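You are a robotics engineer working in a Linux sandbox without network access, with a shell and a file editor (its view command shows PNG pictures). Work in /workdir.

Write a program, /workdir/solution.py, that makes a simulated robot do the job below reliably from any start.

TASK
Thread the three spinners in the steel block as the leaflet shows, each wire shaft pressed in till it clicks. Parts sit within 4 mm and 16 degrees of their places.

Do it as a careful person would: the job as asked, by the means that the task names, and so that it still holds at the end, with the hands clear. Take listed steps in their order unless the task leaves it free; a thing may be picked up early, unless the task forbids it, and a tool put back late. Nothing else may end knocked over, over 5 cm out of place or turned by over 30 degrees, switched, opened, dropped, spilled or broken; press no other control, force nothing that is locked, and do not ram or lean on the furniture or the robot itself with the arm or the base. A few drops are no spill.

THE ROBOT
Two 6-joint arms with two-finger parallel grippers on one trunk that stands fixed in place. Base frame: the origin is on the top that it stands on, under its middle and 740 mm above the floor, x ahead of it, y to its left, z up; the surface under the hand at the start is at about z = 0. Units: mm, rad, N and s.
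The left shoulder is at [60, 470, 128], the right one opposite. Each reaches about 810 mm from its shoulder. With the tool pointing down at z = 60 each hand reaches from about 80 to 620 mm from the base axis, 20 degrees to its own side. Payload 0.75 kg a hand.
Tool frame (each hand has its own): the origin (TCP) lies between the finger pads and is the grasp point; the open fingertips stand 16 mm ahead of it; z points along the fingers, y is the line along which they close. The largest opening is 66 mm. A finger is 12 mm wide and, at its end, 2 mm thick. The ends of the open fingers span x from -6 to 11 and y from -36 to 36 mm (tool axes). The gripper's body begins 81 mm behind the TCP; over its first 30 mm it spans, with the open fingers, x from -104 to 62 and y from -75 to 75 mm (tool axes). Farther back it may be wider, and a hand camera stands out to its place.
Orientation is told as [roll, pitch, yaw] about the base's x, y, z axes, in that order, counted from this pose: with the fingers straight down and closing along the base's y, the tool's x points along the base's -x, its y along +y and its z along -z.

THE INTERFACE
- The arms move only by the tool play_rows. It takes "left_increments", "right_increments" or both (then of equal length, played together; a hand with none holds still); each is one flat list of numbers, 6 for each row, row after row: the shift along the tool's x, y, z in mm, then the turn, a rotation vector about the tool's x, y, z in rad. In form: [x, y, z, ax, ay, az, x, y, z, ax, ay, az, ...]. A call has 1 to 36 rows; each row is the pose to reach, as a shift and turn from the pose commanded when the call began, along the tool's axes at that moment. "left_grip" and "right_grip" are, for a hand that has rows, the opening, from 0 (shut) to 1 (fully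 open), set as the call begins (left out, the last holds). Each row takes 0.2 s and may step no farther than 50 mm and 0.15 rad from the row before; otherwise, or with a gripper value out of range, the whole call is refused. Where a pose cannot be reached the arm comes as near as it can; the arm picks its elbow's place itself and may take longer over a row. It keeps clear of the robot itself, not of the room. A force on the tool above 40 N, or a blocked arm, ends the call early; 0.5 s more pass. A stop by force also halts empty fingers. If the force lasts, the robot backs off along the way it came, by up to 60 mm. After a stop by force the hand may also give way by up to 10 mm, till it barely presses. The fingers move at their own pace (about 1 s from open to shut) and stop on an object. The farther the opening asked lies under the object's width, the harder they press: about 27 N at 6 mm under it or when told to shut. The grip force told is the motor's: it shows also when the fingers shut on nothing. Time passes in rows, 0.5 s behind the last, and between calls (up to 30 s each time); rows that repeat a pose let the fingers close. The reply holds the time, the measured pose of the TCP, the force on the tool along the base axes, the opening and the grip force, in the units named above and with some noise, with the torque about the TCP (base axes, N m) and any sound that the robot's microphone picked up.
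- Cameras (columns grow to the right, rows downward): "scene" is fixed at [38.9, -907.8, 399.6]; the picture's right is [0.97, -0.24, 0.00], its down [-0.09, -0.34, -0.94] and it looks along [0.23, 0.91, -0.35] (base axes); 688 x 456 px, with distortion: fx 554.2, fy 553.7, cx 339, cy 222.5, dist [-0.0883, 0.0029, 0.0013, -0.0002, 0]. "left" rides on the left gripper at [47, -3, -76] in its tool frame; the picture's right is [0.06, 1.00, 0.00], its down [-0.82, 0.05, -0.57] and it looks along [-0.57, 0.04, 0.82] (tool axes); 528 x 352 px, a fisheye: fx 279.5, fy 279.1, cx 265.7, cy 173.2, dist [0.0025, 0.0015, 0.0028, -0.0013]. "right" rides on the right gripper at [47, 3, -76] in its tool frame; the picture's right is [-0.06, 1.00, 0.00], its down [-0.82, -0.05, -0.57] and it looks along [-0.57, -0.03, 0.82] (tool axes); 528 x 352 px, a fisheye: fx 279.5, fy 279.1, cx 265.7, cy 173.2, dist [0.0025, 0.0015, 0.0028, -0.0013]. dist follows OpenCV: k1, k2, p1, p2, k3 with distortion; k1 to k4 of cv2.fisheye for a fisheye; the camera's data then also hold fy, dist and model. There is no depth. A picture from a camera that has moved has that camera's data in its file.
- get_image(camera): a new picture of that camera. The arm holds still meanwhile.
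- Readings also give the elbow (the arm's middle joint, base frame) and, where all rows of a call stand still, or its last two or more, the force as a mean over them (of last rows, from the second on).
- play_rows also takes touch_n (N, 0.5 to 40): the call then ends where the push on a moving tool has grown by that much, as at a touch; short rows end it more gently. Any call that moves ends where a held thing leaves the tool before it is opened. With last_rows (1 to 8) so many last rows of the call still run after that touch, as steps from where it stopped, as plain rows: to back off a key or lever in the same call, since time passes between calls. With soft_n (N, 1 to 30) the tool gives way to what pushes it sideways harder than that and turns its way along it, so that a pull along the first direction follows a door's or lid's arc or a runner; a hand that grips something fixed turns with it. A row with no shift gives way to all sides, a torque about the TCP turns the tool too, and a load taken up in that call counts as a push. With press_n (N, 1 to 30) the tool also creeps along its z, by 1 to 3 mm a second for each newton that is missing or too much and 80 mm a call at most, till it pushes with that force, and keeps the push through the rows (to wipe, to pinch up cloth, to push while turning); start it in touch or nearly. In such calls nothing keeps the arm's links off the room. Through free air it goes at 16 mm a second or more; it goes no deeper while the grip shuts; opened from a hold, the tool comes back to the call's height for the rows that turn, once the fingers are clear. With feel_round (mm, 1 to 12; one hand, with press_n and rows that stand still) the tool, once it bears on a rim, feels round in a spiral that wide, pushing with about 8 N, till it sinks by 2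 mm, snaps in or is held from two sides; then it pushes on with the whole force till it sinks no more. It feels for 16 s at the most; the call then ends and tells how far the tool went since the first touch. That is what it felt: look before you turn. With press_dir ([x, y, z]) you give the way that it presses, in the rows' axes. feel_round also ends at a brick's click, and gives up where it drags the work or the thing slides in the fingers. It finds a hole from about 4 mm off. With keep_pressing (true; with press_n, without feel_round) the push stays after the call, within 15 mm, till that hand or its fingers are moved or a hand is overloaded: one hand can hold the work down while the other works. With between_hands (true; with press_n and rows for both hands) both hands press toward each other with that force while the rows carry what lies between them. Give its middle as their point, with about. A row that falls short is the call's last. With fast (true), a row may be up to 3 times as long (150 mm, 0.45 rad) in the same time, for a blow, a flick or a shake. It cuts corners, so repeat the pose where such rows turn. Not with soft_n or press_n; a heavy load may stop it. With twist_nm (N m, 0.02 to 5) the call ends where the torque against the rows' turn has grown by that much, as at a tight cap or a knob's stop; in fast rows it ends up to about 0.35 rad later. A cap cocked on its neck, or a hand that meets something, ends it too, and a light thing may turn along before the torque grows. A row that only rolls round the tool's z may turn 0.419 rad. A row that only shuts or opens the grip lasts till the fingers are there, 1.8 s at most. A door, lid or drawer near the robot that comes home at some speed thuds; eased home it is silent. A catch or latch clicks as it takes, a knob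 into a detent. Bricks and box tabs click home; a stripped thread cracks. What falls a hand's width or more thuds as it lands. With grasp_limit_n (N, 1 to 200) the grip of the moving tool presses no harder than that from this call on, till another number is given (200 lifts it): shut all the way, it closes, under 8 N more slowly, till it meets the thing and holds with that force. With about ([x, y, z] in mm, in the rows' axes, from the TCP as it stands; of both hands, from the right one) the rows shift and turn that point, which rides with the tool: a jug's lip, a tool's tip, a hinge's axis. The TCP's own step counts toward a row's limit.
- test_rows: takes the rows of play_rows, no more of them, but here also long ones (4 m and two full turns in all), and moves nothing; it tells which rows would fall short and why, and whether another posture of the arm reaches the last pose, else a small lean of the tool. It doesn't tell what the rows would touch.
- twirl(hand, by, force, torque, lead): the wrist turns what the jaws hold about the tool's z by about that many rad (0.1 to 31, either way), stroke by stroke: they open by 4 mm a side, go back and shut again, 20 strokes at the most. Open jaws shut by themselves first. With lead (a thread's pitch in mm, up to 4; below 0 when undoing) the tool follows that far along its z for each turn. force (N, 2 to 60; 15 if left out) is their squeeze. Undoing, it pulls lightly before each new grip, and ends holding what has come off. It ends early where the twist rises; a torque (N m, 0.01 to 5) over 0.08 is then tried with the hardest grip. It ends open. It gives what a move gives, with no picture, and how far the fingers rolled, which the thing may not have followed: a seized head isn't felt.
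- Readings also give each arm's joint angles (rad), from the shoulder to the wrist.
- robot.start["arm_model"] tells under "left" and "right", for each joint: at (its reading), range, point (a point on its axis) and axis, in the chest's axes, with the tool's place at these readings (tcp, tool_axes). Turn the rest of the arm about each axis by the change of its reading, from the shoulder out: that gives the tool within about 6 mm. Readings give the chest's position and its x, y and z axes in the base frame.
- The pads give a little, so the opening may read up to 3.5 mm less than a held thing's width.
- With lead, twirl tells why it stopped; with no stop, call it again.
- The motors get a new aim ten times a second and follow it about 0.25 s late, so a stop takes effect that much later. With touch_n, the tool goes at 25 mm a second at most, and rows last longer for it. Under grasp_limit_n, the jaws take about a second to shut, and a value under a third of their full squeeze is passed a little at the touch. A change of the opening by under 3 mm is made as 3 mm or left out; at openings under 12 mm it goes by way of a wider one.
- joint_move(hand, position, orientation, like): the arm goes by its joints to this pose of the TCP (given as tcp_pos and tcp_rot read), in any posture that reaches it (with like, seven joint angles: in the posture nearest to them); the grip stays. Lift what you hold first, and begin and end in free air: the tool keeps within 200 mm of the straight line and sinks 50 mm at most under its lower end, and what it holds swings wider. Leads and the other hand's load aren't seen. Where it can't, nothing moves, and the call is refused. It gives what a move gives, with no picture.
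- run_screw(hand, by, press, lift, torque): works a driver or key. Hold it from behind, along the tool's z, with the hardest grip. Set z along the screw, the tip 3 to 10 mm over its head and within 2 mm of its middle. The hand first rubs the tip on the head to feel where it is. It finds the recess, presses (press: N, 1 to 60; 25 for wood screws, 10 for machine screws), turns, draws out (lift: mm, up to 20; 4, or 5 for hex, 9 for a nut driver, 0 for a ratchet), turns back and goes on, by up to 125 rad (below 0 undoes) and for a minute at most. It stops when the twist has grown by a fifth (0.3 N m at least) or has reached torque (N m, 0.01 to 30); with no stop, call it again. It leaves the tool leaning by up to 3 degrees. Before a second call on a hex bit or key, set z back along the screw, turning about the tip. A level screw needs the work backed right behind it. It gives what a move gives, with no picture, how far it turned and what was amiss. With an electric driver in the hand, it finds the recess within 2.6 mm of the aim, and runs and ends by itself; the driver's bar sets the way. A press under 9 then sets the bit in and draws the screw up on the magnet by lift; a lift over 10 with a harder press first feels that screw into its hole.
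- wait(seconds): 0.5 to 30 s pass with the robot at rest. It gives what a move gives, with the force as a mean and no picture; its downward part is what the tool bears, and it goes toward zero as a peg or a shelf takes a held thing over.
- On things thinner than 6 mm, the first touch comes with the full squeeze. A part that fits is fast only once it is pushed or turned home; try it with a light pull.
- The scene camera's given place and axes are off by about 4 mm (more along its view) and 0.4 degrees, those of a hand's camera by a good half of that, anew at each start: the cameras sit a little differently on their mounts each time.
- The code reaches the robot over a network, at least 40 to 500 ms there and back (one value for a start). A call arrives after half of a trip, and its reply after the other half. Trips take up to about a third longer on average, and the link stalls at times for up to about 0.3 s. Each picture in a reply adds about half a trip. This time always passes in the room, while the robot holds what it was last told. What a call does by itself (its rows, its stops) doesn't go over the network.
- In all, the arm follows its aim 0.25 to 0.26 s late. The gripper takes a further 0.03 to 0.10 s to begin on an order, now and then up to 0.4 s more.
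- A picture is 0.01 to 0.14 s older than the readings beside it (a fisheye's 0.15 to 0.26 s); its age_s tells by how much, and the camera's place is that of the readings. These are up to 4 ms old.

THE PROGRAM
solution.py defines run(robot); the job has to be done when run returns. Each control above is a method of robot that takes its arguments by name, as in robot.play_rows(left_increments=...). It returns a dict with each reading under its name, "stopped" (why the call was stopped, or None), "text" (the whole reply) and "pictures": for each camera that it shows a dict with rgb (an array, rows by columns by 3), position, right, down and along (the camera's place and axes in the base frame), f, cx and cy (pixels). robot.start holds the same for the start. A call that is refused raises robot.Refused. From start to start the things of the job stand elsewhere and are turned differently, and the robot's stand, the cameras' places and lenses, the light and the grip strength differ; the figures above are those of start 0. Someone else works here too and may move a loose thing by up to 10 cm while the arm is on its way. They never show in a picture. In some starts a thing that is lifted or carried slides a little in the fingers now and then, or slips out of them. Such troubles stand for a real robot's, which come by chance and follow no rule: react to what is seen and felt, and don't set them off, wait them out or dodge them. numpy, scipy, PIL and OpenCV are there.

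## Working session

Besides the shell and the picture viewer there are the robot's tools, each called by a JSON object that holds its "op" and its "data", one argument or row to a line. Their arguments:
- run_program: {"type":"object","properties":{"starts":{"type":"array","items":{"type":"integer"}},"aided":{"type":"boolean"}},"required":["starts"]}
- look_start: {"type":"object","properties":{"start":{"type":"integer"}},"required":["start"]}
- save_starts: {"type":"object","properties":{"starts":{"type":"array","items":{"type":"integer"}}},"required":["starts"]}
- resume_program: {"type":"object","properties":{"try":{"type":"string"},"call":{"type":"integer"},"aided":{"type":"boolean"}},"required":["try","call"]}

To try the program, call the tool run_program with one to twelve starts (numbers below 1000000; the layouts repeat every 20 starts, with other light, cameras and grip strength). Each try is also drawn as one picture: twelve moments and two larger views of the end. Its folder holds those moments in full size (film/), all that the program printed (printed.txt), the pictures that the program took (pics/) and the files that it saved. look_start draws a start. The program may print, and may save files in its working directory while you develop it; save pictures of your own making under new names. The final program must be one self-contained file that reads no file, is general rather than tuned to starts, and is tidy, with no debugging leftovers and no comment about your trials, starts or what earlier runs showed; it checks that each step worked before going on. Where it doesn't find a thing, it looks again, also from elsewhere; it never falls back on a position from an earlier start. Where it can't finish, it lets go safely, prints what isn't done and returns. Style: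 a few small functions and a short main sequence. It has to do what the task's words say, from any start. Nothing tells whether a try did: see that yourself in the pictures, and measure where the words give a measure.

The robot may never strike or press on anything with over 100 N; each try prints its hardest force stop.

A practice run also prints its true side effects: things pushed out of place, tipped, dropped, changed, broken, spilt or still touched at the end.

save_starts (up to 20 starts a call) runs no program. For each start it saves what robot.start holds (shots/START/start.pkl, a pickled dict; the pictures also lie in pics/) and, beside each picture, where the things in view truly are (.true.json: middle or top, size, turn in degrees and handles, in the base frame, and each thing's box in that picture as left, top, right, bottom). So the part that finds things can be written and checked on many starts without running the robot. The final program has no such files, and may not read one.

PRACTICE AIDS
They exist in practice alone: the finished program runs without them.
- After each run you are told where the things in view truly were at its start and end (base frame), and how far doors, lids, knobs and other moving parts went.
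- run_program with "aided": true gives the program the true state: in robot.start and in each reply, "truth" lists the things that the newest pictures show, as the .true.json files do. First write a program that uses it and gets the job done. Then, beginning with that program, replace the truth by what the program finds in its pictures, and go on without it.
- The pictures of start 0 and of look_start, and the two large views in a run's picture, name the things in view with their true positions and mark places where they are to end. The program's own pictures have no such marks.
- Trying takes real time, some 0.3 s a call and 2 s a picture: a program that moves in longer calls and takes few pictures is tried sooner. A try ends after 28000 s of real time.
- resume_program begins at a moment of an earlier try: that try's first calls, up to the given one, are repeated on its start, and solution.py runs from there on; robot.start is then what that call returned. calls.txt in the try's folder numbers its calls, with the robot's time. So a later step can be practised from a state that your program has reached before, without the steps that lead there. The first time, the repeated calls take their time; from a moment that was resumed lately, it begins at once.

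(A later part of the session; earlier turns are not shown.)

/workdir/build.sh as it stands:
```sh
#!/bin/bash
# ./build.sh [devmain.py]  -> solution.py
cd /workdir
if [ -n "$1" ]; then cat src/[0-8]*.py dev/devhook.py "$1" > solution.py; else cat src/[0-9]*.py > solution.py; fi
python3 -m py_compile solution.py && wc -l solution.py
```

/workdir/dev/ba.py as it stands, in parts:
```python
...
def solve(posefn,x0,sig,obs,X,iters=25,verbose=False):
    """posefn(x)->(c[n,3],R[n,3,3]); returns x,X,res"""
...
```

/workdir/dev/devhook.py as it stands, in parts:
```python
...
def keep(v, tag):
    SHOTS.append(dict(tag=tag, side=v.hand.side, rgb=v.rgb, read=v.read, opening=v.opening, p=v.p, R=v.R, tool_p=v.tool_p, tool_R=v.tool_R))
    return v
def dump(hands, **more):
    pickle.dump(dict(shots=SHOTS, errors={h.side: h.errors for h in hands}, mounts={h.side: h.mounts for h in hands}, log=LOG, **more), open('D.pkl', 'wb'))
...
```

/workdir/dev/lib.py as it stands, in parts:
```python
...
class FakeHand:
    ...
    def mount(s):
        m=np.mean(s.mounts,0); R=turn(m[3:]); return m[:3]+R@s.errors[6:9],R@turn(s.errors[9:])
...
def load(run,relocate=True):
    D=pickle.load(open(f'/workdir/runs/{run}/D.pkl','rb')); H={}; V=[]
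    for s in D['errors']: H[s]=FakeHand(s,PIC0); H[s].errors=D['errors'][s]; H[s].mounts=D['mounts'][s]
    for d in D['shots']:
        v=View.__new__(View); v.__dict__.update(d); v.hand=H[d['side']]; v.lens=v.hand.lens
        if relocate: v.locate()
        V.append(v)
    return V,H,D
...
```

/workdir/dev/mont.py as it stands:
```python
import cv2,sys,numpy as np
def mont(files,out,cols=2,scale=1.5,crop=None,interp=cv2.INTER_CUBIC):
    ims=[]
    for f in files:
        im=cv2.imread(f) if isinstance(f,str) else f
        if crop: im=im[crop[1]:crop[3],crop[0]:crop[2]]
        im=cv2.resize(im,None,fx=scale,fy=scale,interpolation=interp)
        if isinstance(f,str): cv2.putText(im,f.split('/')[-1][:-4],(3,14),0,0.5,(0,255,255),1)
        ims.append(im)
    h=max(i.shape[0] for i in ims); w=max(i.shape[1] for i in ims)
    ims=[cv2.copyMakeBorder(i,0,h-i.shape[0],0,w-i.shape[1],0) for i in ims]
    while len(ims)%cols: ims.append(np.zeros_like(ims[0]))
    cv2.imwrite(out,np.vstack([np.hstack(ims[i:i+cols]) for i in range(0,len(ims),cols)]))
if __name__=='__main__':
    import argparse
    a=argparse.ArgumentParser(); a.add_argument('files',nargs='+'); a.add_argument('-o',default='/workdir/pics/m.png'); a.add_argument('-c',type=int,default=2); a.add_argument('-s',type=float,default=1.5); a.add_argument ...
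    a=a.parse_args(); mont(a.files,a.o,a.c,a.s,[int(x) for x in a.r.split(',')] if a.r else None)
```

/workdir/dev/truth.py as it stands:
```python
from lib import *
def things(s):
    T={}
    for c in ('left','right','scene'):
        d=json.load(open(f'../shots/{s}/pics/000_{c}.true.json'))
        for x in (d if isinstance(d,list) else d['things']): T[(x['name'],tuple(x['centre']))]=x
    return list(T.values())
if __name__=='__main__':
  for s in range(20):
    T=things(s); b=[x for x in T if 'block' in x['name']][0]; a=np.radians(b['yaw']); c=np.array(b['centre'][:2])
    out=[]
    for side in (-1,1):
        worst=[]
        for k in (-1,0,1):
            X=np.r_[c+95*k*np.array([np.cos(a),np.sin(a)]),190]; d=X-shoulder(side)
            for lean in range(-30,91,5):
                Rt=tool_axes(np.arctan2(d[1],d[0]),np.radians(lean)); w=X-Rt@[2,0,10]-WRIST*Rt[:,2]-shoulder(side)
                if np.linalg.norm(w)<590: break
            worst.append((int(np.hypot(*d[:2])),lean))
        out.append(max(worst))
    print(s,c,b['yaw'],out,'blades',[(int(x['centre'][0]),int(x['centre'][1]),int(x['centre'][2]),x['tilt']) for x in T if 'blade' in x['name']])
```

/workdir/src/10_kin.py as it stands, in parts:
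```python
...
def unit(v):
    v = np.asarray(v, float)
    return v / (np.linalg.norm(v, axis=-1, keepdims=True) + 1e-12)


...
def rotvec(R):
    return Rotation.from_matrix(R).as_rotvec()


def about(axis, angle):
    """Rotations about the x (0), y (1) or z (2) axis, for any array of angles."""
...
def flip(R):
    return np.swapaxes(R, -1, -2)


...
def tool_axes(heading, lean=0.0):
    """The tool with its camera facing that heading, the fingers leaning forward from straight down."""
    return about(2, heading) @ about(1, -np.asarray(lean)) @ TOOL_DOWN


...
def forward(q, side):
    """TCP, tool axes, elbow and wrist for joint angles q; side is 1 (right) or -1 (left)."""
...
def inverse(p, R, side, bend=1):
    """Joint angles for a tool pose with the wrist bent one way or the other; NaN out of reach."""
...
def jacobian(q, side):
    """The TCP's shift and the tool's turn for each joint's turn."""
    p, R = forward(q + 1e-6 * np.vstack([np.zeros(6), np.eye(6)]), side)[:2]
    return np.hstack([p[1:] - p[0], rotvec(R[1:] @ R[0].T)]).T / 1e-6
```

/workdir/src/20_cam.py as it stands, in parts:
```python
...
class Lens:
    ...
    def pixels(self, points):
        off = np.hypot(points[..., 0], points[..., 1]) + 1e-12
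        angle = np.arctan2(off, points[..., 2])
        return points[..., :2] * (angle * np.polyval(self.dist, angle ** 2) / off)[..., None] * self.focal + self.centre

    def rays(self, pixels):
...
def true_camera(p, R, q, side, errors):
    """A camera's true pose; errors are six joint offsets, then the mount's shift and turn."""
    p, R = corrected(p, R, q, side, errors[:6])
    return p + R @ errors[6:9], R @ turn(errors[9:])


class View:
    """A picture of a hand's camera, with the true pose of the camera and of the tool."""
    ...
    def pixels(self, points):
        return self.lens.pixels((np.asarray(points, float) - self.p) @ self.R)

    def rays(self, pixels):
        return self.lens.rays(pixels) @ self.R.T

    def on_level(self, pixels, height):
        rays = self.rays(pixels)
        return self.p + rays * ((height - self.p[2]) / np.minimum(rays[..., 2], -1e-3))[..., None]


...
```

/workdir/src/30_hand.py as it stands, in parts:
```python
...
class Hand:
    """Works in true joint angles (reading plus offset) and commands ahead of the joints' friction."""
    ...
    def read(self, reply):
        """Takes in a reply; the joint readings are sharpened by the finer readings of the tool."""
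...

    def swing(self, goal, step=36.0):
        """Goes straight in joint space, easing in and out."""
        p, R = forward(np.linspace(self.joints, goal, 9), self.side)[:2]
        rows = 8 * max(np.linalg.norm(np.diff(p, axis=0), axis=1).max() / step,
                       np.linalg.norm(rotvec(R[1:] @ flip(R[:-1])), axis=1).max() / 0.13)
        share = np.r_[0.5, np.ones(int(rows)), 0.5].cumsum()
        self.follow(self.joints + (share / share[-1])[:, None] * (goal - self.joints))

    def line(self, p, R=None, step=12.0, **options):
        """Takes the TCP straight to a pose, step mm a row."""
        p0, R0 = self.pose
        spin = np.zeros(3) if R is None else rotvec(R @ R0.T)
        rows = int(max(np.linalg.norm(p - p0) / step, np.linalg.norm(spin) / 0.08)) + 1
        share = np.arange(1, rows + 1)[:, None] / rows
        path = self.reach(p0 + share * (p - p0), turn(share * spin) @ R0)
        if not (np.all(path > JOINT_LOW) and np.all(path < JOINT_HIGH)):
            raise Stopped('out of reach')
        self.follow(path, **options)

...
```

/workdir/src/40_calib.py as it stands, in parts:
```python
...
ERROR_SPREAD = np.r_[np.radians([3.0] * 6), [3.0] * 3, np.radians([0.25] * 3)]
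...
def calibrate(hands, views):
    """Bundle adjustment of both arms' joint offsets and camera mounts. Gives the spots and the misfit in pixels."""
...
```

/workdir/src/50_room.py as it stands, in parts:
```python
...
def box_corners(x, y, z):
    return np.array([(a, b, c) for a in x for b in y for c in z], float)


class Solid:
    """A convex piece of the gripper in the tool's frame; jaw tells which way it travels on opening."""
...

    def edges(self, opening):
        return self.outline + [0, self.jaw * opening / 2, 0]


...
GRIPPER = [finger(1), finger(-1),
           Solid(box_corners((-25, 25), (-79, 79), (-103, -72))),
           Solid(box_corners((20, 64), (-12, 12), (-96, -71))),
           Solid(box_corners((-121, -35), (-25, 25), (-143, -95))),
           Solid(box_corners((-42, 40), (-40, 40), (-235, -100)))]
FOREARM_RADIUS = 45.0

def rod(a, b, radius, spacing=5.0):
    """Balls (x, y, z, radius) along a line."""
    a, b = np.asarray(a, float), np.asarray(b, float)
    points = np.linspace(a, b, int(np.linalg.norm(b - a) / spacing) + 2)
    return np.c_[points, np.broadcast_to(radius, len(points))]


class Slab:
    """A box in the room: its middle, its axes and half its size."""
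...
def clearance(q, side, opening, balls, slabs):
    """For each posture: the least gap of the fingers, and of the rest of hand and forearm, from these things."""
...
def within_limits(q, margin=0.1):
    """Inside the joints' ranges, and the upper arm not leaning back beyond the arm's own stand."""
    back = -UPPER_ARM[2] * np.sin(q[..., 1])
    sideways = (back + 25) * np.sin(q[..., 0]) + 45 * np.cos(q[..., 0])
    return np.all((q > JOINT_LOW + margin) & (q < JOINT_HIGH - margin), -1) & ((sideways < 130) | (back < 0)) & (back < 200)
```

View /workdir/pics/m.png

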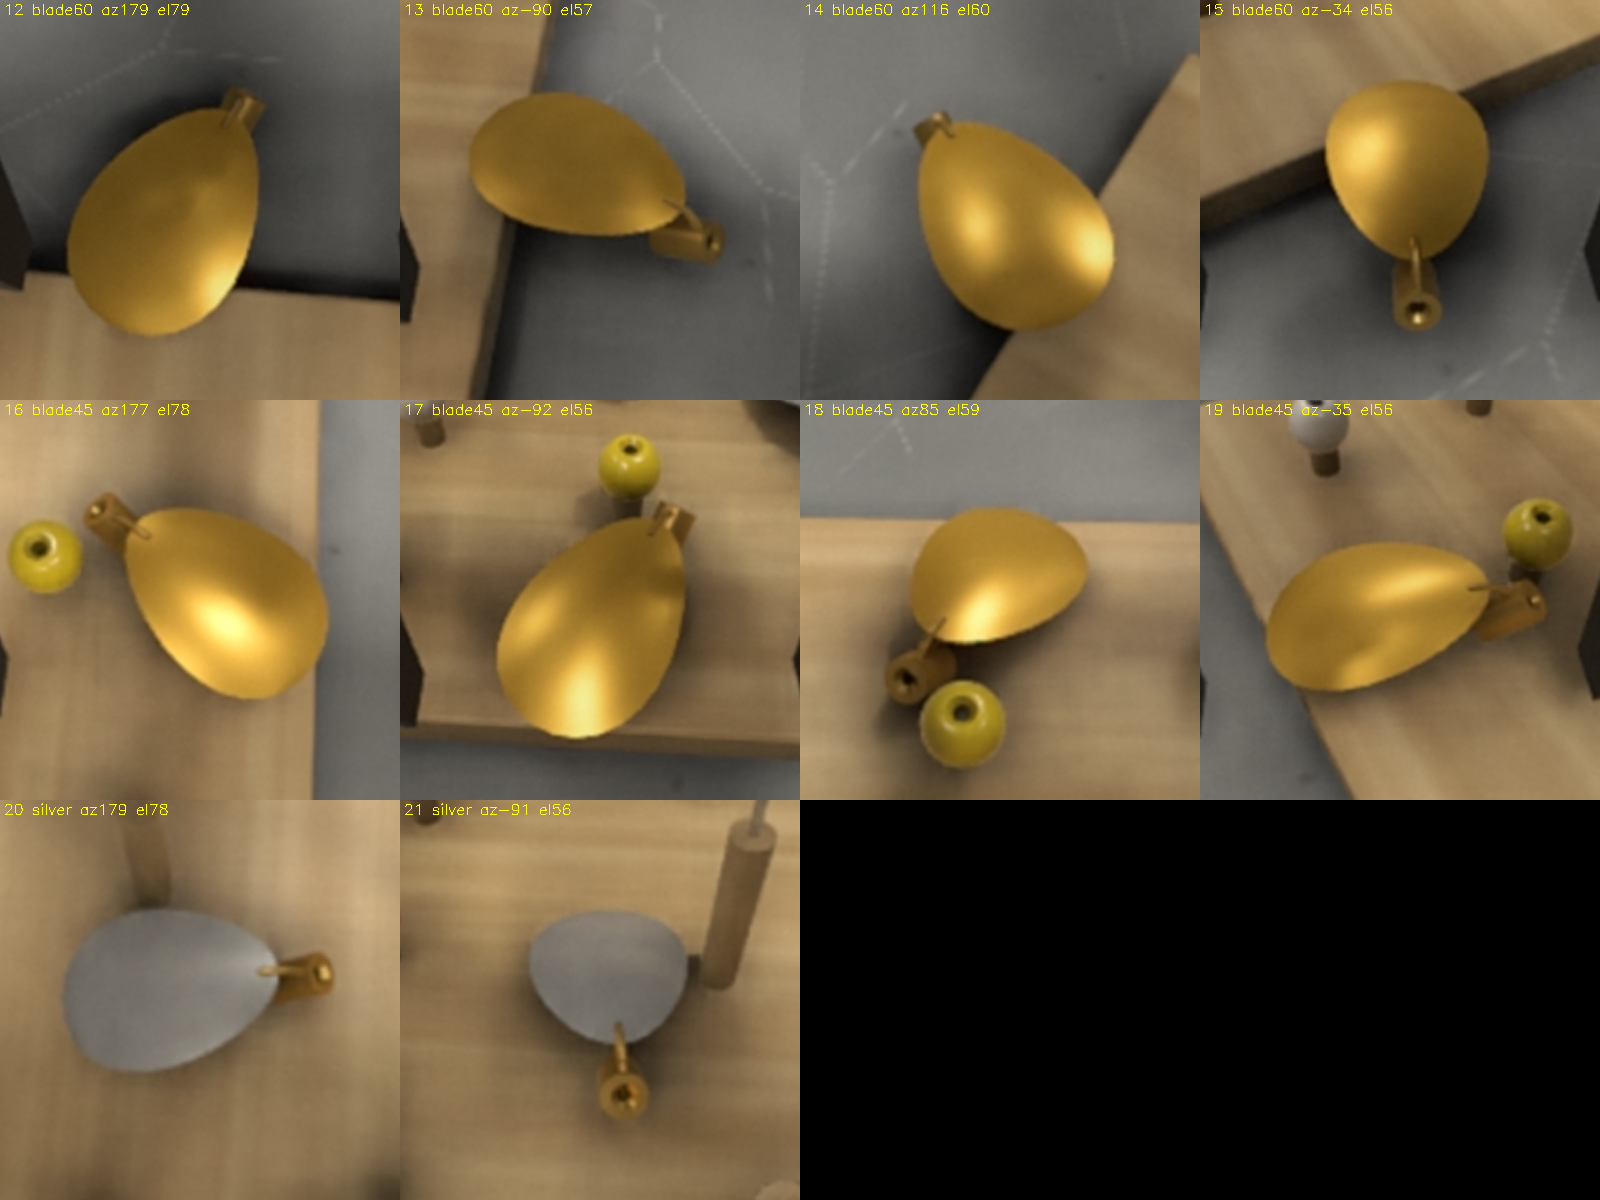

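```bash
cd /workdir
python3 - <<'E'
import re
s=open('/workdir/src/50_room.py').read()
s=s.replace('''    def edges(self, opening):''','''    def hit(self, origin, rays, opening, margin):
        """How far along each ray this piece begins, grown by the margin; infinity where the ray misses."""
        height = self.faces[:, :3] @ (origin - [0, self.jaw * opening / 2, 0]) + self.faces[:, 3] - margin
        slope = rays @ self.faces[:, :3].T
        at = -height / np.where(slope == 0, 1e-9, slope)
        enter, leave = np.where(slope < 0, at, 0).max(-1), np.where(slope >= 0, at, np.inf).min(-1)
        return np.where(enter < leave, enter, np.inf)

    def edges(self, opening):''')
open('/workdir/src/50_room.py','w').write(s)
s=open('/workdir/src/20_cam.py').read()
s=s.replace('''    def on_level(self''','''    def to_fingers(self, rays, margin=1.0):
        """How far these rays go till they meet the hand's own fingers."""
        origin = (self.p - self.tool_p) @ self.tool_R
        return np.min([f.hit(origin, rays @ self.tool_R, self.opening, margin) for f in GRIPPER[:2]], 0)

    def fingers(self):
        rows, columns = self.rgb.shape[:2]
        coarse = np.mgrid[1.5:columns:4, 1.5:rows:4].T
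        return np.kron(np.isfinite(self.to_fingers(self.rays(coarse), 2.0)), np.ones((4, 4), bool))[:rows, :columns]

    def on_level(self''')
open('/workdir/src/20_cam.py','w').write(s)
E
cd dev && cat > v3.py <<'E'
from lib import *
V,H,D=load('023_start9'); ims=[]
for i in (0,4,14,26,29,30):
    v=V[i]; im=(255*(v.rgb[...,::-1]/255.)**0.6).astype(np.uint8).copy()
    m=np.isfinite(v.to_fingers(v.rays(np.mgrid[:528,:352].T),0.0))
    im[m^ndimage.binary_erosion(m)]=(0,255,0); ims.append(im); print(v.opening)
mont(ims,'../pics/m.png',2,1.5)
E
python3 v3.py
```

```text
36.4
66.0
12.6
25.8
11.6
30.3
```

View /workdir/pics/m.png

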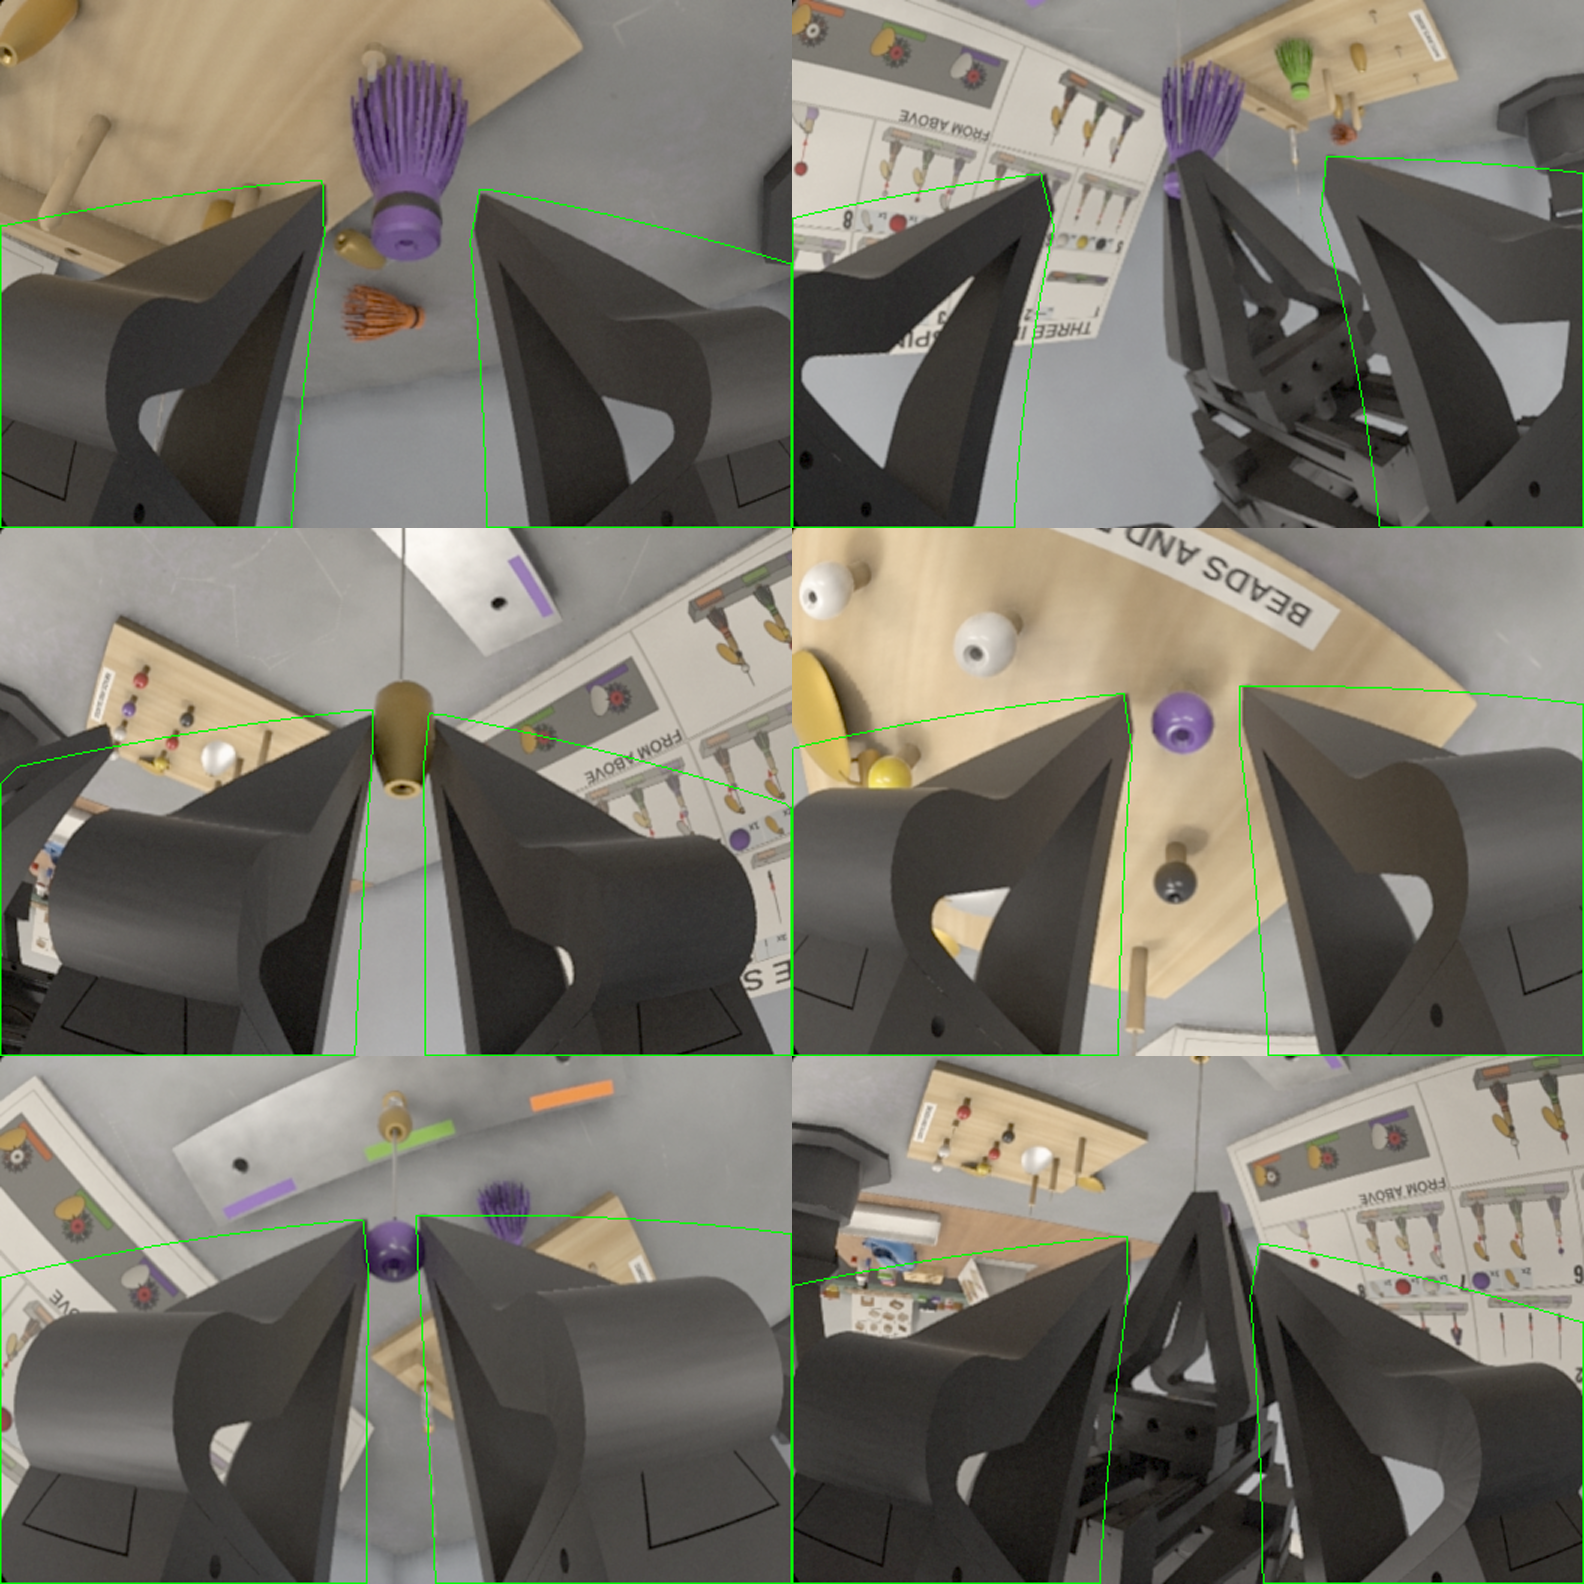

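```bash
cd /workdir/dev && cat > v4.py <<'E'
from lib import *
from scipy.optimize import minimize
V,H,D=load('023_start9'); V2,_,_=load('017_start9')
S=[V[0],V[26],V[27],V[12],V[11],V2[17],V2[19],V2[21]]
G=np.mgrid[1:528:3,1:352:3].T
data=[]
for v in S:
    g=v.rgb[1::3,1::3].astype(float); dark=(g.max(-1)<95)&(np.ptp(g,axis=-1)<22)
    dark=ndimage.binary_opening(dark,iterations=1); r=v.rays(G)
    dark&=np.isfinite(v.to_fingers(r,1.5))
    dark=np.maximum.accumulate(dark,0)&np.isfinite(v.to_fingers(r,1.5))|dark
    data.append((r@v.tool_R,(v.p-v.tool_p)@v.tool_R,v.opening+(1.2 if v.opening<16 else 0),dark))
def solids(x):
    out=[]
    for j in (1,-1):
        out.append(Solid(np.vstack([box_corners((-5,x[0]),(0,3*j),(16,)),[[-30,x[1]*j,-73],[x[2],x[1]*j,-73],[x[3],x[4]*j,-73],[-30,x[4]*j,-73]]]),j))
        out.append(Solid(box_corners((-30,x[5]),(x[6]*j,x[7]*j),(x[8],-73)),j))
    return out
def mask(ss,d): return np.isfinite(np.min([s.hit(d[1],d[0],d[2],0) for s in ss],0))
def cost(x):
    ss=solids(x); c=0
    for d in data:
        m=mask(ss,d); c+=(m&~d[3]).sum()+5*(~m&d[3]).sum()
    return c
x0=np.array([10,1.5,35,25,30,28,12,30,-45.])
r=minimize(cost,x0,method='Nelder-Mead',options=dict(maxfev=350,initial_simplex=np.vstack([x0,x0+np.diag([.5,1,4,4,4,4,4,4,5])]))); print(r.x,r.fun,cost(x0))
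ss=solids(r.x); ims=[]
for v in [V[0],V[4],V[14],V[29]]:
    im=(255*(v.rgb[...,::-1]/255.)**0.6).astype(np.uint8).copy()
    m=mask(ss,(v.rays(np.mgrid[:528,:352].T)@v.tool_R,(v.p-v.tool_p)@v.tool_R,v.opening+(1.2 if v.opening<16 else 0)))
    im[m^ndimage.binary_erosion(m)]=(0,255,0); ims.append(im)
mont(ims,'../pics/m.png',2,1.2)
E
time python3 v4.py
```

```text
[  9.26  -7.69  31.77  28.97  39.61  30.96  13.7   42.42 -36.54] 13060.0 37458
real	0m34.001s
user	0m30.619s
sys	0m3.562s
```

View /workdir/pics/m.png

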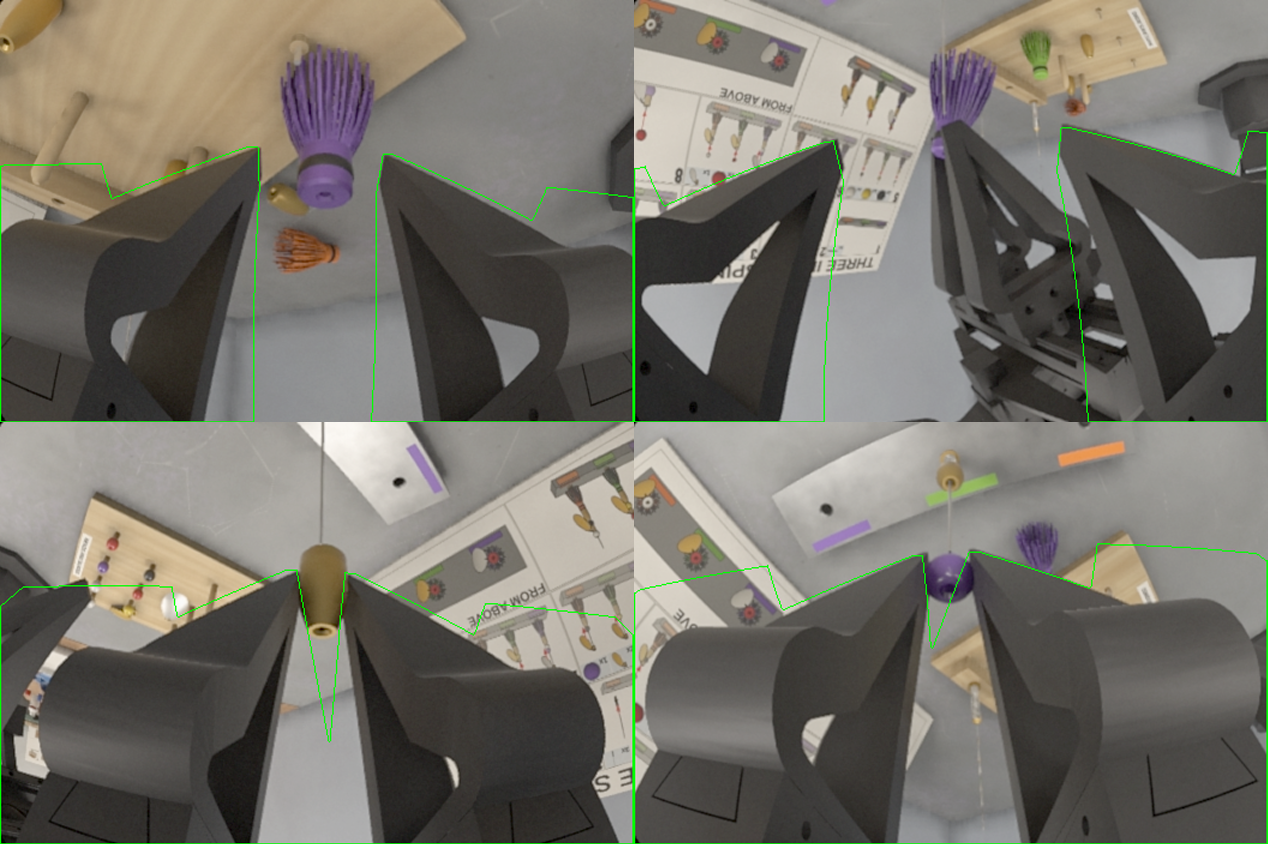

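```bash
cd /workdir && python3 - <<'E'
s=open('/workdir/src/50_room.py').read()
s=s.replace('''FOREARM_RADIUS = 45.0''','''FINGER_SIGHT = [Solid(corners * [1, jaw, 1], jaw) for jaw in (1, -1) for corners in (
    np.vstack([box_corners((-5, 9.5), (0, 3), (16,)), box_corners((-30, 30), (2, 40), (-73,))]),
    box_corners((-30, 28), (14, 42), (-42, -73)))]
FOREARM_RADIUS = 45.0''')
open('/workdir/src/50_room.py','w').write(s)
s=open('/workdir/src/20_cam.py').read()
s=s.replace("for f in GRIPPER[:2]], 0)","for f in FINGER_SIGHT], 0)")
open('/workdir/src/20_cam.py','w').write(s)
E
cd dev && cat > v3.py <<'E'
from lib import *
V,H,D=load('023_start9'); ims=[]
for i in (0,4,14,29):
    v=V[i]; im=(255*(v.rgb[...,::-1]/255.)**0.6).astype(np.uint8).copy()
    m=np.isfinite(v.to_fingers(v.rays(np.mgrid[:528,:352].T),0.0))
    im[m^ndimage.binary_erosion(m)]=(0,255,0); ims.append(im)
mont(ims,'../pics/m.png',2,1.0)
E
python3 v3.py
cat > sv.py <<'E'
from lib import *
import truth
V,H,D=load('023_start9'); h=H[1]; h.errors=np.zeros(12); sh,ax=h.mount(); lens=h.lens
P=np.array([x['centre'] for s in range(20) for x in truth.things(s) if 'block' not in x['name']])
print(P.min(0),P.max(0)); 
import collections
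rng=np.random.default_rng(0)
cells=np.array([(x,y,8.) for x in range(100,501,25) for y in range(-500,61,25) if np.hypot(x-60,y+470)>110])
wt=np.where((cells[:,0]>140)&(cells[:,1]>-470),1,.4)*np.where(cells[:,1]>-30,.6,1)
spots=np.vstack([np.c_[rng.uniform(200,420,25),rng.uniform(-410,-210,25),np.full(25,12)],np.c_[rng.uniform(100,500,25),rng.uniform(-500,200,25),np.zeros(25)]])
z=rng.uniform(0,200,60); spots=np.vstack([spots,np.c_[505+.57*z,rng.uniform(-190,190,60),z]])
def view(q):
    v=View.__new__(View); v.lens=lens; v.tool_p,v.tool_R=forward(q,1)[:2]; v.p=v.tool_p+v.tool_R@sh; v.R=v.tool_R@ax; v.opening=66; return v
def vis(v,X):
    u=v.pixels(X); return (u[:,0]>6)&(u[:,0]<522)&(u[:,1]>6)&(u[:,1]<346)&np.isinf(v.to_fingers(unit(X-v.p),2))
B=rod((0,0,0),(-150,0,500),60,30); S=[Slab((505+70+10,20,120),about(1,np.radians(30)),(12,220,160))]
C=[]
while len(C)<1500:
    c=np.array([rng.integers(15,46)*10,rng.integers(-45,1)*10,0,rng.integers(-15,16)*10,rng.integers(-7,13)*5]); R=tool_axes(np.radians(c[3]),np.radians(c[4]))
    c[2]=np.ceil((215-min((s.edges(66)@R.T)[:,2].min() for s in GRIPPER))/5)*5
    q=inverse(c[:3].astype(float),R,1)
    if not within_limits(q,.25) or q[4]<.35 or q[2]<.45 or min(clearance(q[None],1,66,B,S))<50: continue
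    v=view(q); m=vis(v,cells); r=cells-v.p; d=np.linalg.norm(r,axis=1); r=r/d[:,None]
    I=(np.eye(3)-r[:,:,None]*r[:,None])*(m*(300/d)**4*(-r[:,2]>.5))[:,None,None]
    ms=vis(v,spots)&(np.linalg.norm(spots-v.p,axis=1)<520); f=lambda e:(lambda p,R:lens.pixels((spots-p)@R))(*true_camera(v.p,v.R,q,1,e))
    A=np.stack([(f(1e-5*e)-f(np.zeros(12)))/1e-5 for e in np.eye(12)],-1)*ms[:,None,None]/1.5
    Bq=np.stack([(v.pixels(spots+1e-3*e)-v.pixels(spots))/1e-3 for e in np.eye(3)],-1)*ms[:,None,None]/1.5
    C.append((c,q,I,(flip(A)@A).sum(0),flip(Bq)@A,flip(Bq)@Bq))
W=[]
while len(W)<60:
    q=inverse(np.array([rng.uniform(150,450),rng.uniform(-450,100),rng.choice([20,180])]),tool_axes(rng.uniform(-2,2),rng.uniform(-.5,1.2)),1)
    if within_limits(q): W.append(jacobian(q,1)[:3])
W=np.array(W)
def score(idx,show=False):
    I,AA,BA,BB=(sum(C[i][k] for i in idx) for k in (2,3,4,5))
    cov=(wt*np.log(np.linalg.det(I+.05*np.eye(3)))).sum()/wt.sum()
    N=AA-(flip(BA)@np.linalg.solve(BB+1e-4*np.eye(3),BA)).sum(0)+np.diag(ERROR_SPREAD**-2.); Sg=np.linalg.inv(N)
    err=np.sqrt(np.einsum('nij,jk,nik->n',W,Sg[:6,:6],W).mean())
    low=(wt*np.log(np.linalg.eigvalsh(I)[:,0]+.02)).sum()/wt.sum()
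    if show: print('cov',cov,'low',low,'err',err,np.sqrt(np.diag(Sg))[6:9])
    return .5*cov+low-1.5*np.log(err)
idx=[]
for k in range(13): idx.append(max(range(len(C)),key=lambda i:score(idx+[i]) if i not in idx else -99))
for k in list(range(13)): r=idx[:k]+idx[k+1:]; idx[k]=max(range(len(C)),key=lambda i:score(r+[i]) if i not in r else -99)
score(idx,True)
at=inverse(np.array([280.,-110,220]),tool_axes(0),1); home=inverse(np.array([260.,-380,270]),tool_axes(0),1)
best=None
for t in range(20000):
    o=list(idx) if best is None else list(best[1]); a,b=sorted(rng.integers(0,14,2)); o[a:b]=o[a:b][::-1]
    L=abs(np.diff([at]+[C[i][1] for i in o]+[home],axis=0)).max(1).sum()
    if best is None or L<=best[0]: best=(L,o)
print(best[0])
for i in best[1]: print(tuple(int(x) for x in C[i][0]),C[i][1])
E
time python3 sv.py
```

```text
[ 133. -445.    5.] [ 482.  478.   41.]
cov 1.8690127059763981 low -0.2006454992816253 err 6.604871826887566 [ 0.57  0.61  0.47]
10.201385951780052
(170, -10, 235, 10, 5) [ 1.37  0.4   1.   -0.08  1.71  1.18]
(430, -150, 235, -100, 5) [ 0.73  0.59  0.68 -0.06  1.94  2.46]
(320, -40, 235, -90, -15) [ 0.97  0.36  1.08  0.15  1.49  2.54]
(440, -80, 235, -100, -20) [ 0.72  0.5   0.88  0.22  1.5   2.48]
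(150, -120, 235, -10, 10) [ 1.42  0.    1.56 -0.17  1.59  1.59]
(250, -70, 235, 10, 20) [ 1.26  0.16  1.38 -0.31  1.44  1.11]
(190, -240, 235, 20, 0) [ 1.06 -0.31  1.88  0.    1.58  0.71]
(280, -420, 235, 50, 25) [-0.09 -0.65  2.18  0.36  1.37 -0.99]
(390, -450, 235, 100, 5) [ 0.01 -0.09  1.65  0.09  1.59 -1.74]
(420, -330, 235, 140, 15) [ 0.26  0.18  1.33  0.22  1.77 -2.15]
(430, -380, 235, 150, 5) [ 0.21  0.11  1.41  0.06  1.69 -2.41]
(410, -170, 235, 150, 20) [ 0.58  0.49  0.89  0.33  1.91 -1.95]
(200, -400, 235, 60, 5) [ 0.4  -0.73  2.16  0.05  1.64 -0.65]
real	0m25.996s
user	0m25.949s
sys	0m0.220s
```

View /workdir/pics/m.png

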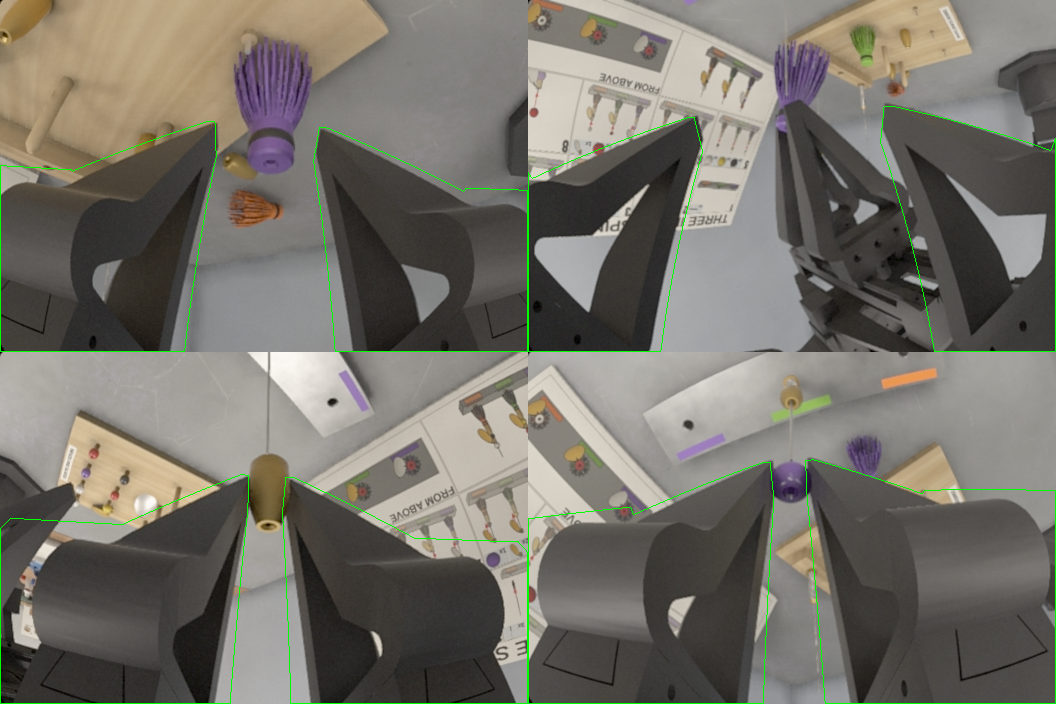

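```bash
cd /workdir/dev && sed -i 's/np.diag(ERROR_SPREAD\*\*-2.)/np.diag(np.r_[1e9,ERROR_SPREAD[1:]**-2.])/; s/range(13)/range(14)/g; s/rng.integers(0,14,2)/rng.integers(0,15,2)/; s/-1.5\*np.log(err)/-2*np.log(err)/' sv.py && time python3 sv.py
```

```text
[ 133. -445.    5.] [ 482.  478.   41.]
cov 1.6810459575432286 low -0.26860244528351795 err 0.6773695124434009 [ 0.47  0.43  0.34]
12.996666448208288
(430, -250, 235, -70, -30) [ 0.3   0.22  1.35  0.52  1.59  1.53]
(440, -80, 235, -100, -20) [ 0.72  0.5   0.88  0.22  1.5   2.48]
(430, -150, 235, -100, 5) [ 0.73  0.59  0.68 -0.06  1.94  2.46]
(430, -70, 235, -70, -20) [ 0.71  0.67  0.57  0.33  1.76  2.01]
(170, -10, 235, 10, 5) [ 1.37  0.4   1.   -0.08  1.71  1.18]
(200, -70, 235, -30, 35) [ 1.48  0.35  1.19 -0.57  1.84  1.92]
(180, -150, 235, 10, 25) [ 1.45 -0.17  1.8  -0.42  1.39  1.33]
(160, -190, 235, 30, 15) [ 1.36 -0.33  1.91 -0.2   1.38  0.85]
(440, -170, 235, 20, 60) [ 0.84 -0.07  1.96 -1.06  0.48  1.26]
(220, -450, 235, 70, 40) [-0.71 -0.7   2.3   0.66  1.78 -1.87]
(200, -450, 235, 80, 40) [-0.74 -0.68  2.29  0.61  1.89 -2.04]
(420, -330, 235, 140, 15) [ 0.26  0.18  1.33  0.22  1.77 -2.15]
(440, -380, 235, 100, -15) [ 0.36  0.13  1.41 -0.26  1.65 -1.4 ]
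(220, -410, 235, 10, -5) [ 0.34 -0.57  2.07  0.01  1.73  0.17]
real	0m29.259s
user	0m28.896s
sys	0m0.263s
```

```bash
cd /workdir && cat > src/60_survey.py <<'E'


# ---------------------------------------------------------------- the survey of the table

SURVEY_HEIGHT = 235.0
# x, y, heading and lean (degrees) of the right hand; the left hand's poses are their mirror images.
SURVEY_POSES = [(300, -60, 60, 15), (170, -10, 10, 5), (200, -70, -30, 35), (320, -40, -90, -15), (430, -70, -70, -20),
                (430, -150, -100, 5), (430, -250, -70, -30), (330, -280, 0, 0), (440, -170, 20, 60), (170, -170, 20, 20),
                (220, -450, 70, 40), (420, -330, 140, 15), (440, -380, 100, -15), (220, -410, 10, -5)]


def parked(hand):
    return inverse(np.array([260.0, -400.0 * hand.side, 280.0]), tool_axes(0.0), hand.side)


def survey(hands):
    """Pictures of the whole table from well above the tallest things."""
    views = []
    for hand in hands:
        hand.sync()
        hand.swing(parked(hand))
    for hand in hands:
        for x, y, heading, lean in SURVEY_POSES:
            axes = tool_axes(np.radians(heading * hand.side), np.radians(lean))
            goal = inverse(np.array([x, y * hand.side, SURVEY_HEIGHT]), axes, hand.side)
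            middle = (hand.joints + goal) / 2
            p, R = forward(middle, hand.side)[:2]
            hand.swing(inverse(np.r_[p[:2], SURVEY_HEIGHT], R, hand.side) if p[2] < SURVEY_HEIGHT else middle, goal)
            views.append(hand.look())
        hand.swing(parked(hand))
    return views
E
python3 - <<'E'
s=open('/workdir/src/30_hand.py').read()
a=s.index('    def swing('); b=s.index('    def line(')
s=s[:a]+'''    def swing(self, *corners, step=36.0):
        """Goes through these postures, straight in joint space, easing in and out."""
        corners = np.vstack([self.joints, *corners])
        dense = np.linspace(corners[:-1], corners[1:], 12, axis=1).reshape(-1, 6)
        p, R = forward(dense, self.side)[:2]
        rows = np.r_[0, np.maximum(np.linalg.norm(np.diff(p, axis=0), axis=1) / step,
                                   np.linalg.norm(rotvec(R[1:] @ flip(R[:-1])), axis=1) / 0.125) + 1e-9].cumsum()
        share = np.r_[0.5, np.ones(int(rows[-1])), 0.5].cumsum()
        self.follow(np.array([np.interp(share / share[-1] * rows[-1], rows, q) for q in dense.T]).T)

'''+s[b:]
open('/workdir/src/30_hand.py','w').write(s)
E
cat > dev/m7.py <<'E'
def run(robot):
    hands=Hand(robot,'left'),Hand(robot,'right'); T={}
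    gi=robot.get_image
    class Rb:
        def __getattr__(s,k): return getattr(robot,k)
        def get_image(s,camera):
            r=gi(camera=camera)
            for x in (r.get('truth') or []):
                if isinstance(x,dict): T[(x['name'],tuple(x['centre']))]=x
            return r
    for h in hands: h.robot=Rb()
    V=survey(hands)
    try:
        t=time.process_time(); spots,fit=calibrate(hands,V); print(len(spots),fit,time.process_time()-t,[h.errors[:6]*57.3 for h in hands])
    except Exception as e: print(repr(e)); spots=None
    for v in V: keep(v,'survey')
    dump(hands,truth=list(T.values()),spots=spots,scene=robot.start['pictures']['scene'] if 'scene' in robot.start['pictures'] else None)
E
./build.sh dev/m7.py && cd dev && cat > t10.py <<'E'
from lib import *
class Hd:
    side=1; joints=inverse(np.array([270.,-106,219]),tool_axes(0),1)
    def sync(s): pass
    def look(s): pass
    swing=Hand.swing
    def follow(s,path):
        p,R,e,w=forward(path,1); low=min((p[:,None]+x.edges(66)@flip(R))[...,2].min() for x in GRIPPER)
        B=rod((0,0,0),(-150,0,500),60,30); S=[Slab((505+70+10,20,120),about(1,np.radians(30)),(12,220,160))]
        print(len(path),round(low),round(clearance(path,1,66,B,S)[1].min()),within_limits(path).all(),p[-1]); s.joints=path[-1]
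survey([Hd()])
E
python3 t10.py; python3 fake.py
```

```text
588 solution.py
10 209 178 True [ 260. -400.  280.]
12 217 165 True [300. -60. 235.]
9 216 90 True [170. -10. 235.]
9 212 55 True [200. -70. 235.]
12 209 59 True [320. -40. 235.]
5 218 131 True [430. -70. 235.]
7 216 131 True [ 430. -150.  235.]
8 213 119 True [ 430. -250.  235.]
12 214 130 True [ 330. -280.  235.]
11 206 175 True [ 440. -170.  235.]
9 213 90 True [ 170. -170.  235.]
15 203 109 False [ 220. -450.  235.]
12 217 148 True [ 420. -330.  235.]
8 214 138 True [ 440. -380.  235.]
14 219 148 True [ 220. -410.  235.]
3 230 261 True [ 260. -400.  280.]
ValueError('operands could not be broadcast together with shapes (0,) (0,3) ')
calls 35 pics 28 t 104.00000000000001solution.py:329: RuntimeWarning: divide by zero encountered in scalar divide
  grey = np.clip(grey * (190.0 / np.percentile(grey, 97)), 0, 255).astype(np.uint8)
solution.py:329: RuntimeWarning: invalid value encountered in multiply
  grey = np.clip(grey * (190.0 / np.percentile(grey, 97)), 0, 255).astype(np.uint8)
solution.py:329: RuntimeWarning: invalid value encountered in cast
  grey = np.clip(grey * (190.0 / np.percentile(grey, 97)), 0, 255).astype(np.uint8)
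```

```bash
cd /workdir && sed -i 's/(220, -450, 70, 40)/(260, -430, 60, 35)/; s/SURVEY_HEIGHT = 235.0/SURVEY_HEIGHT = 240.0/' src/60_survey.py && ./build.sh dev/m7.py && cd dev && python3 t10.py | awk '{print $2,$3,$4}' | tr '\n' ';'
```

```text
588 solution.py
209 178 True;222 165 True;221 94 True;217 58 True;214 59 True;223 133 True;221 134 True;218 122 True;219 132 True;211 177 True;218 90 True;212 110 False;222 150 True;219 140 True;224 151 True;234 261 True;
```

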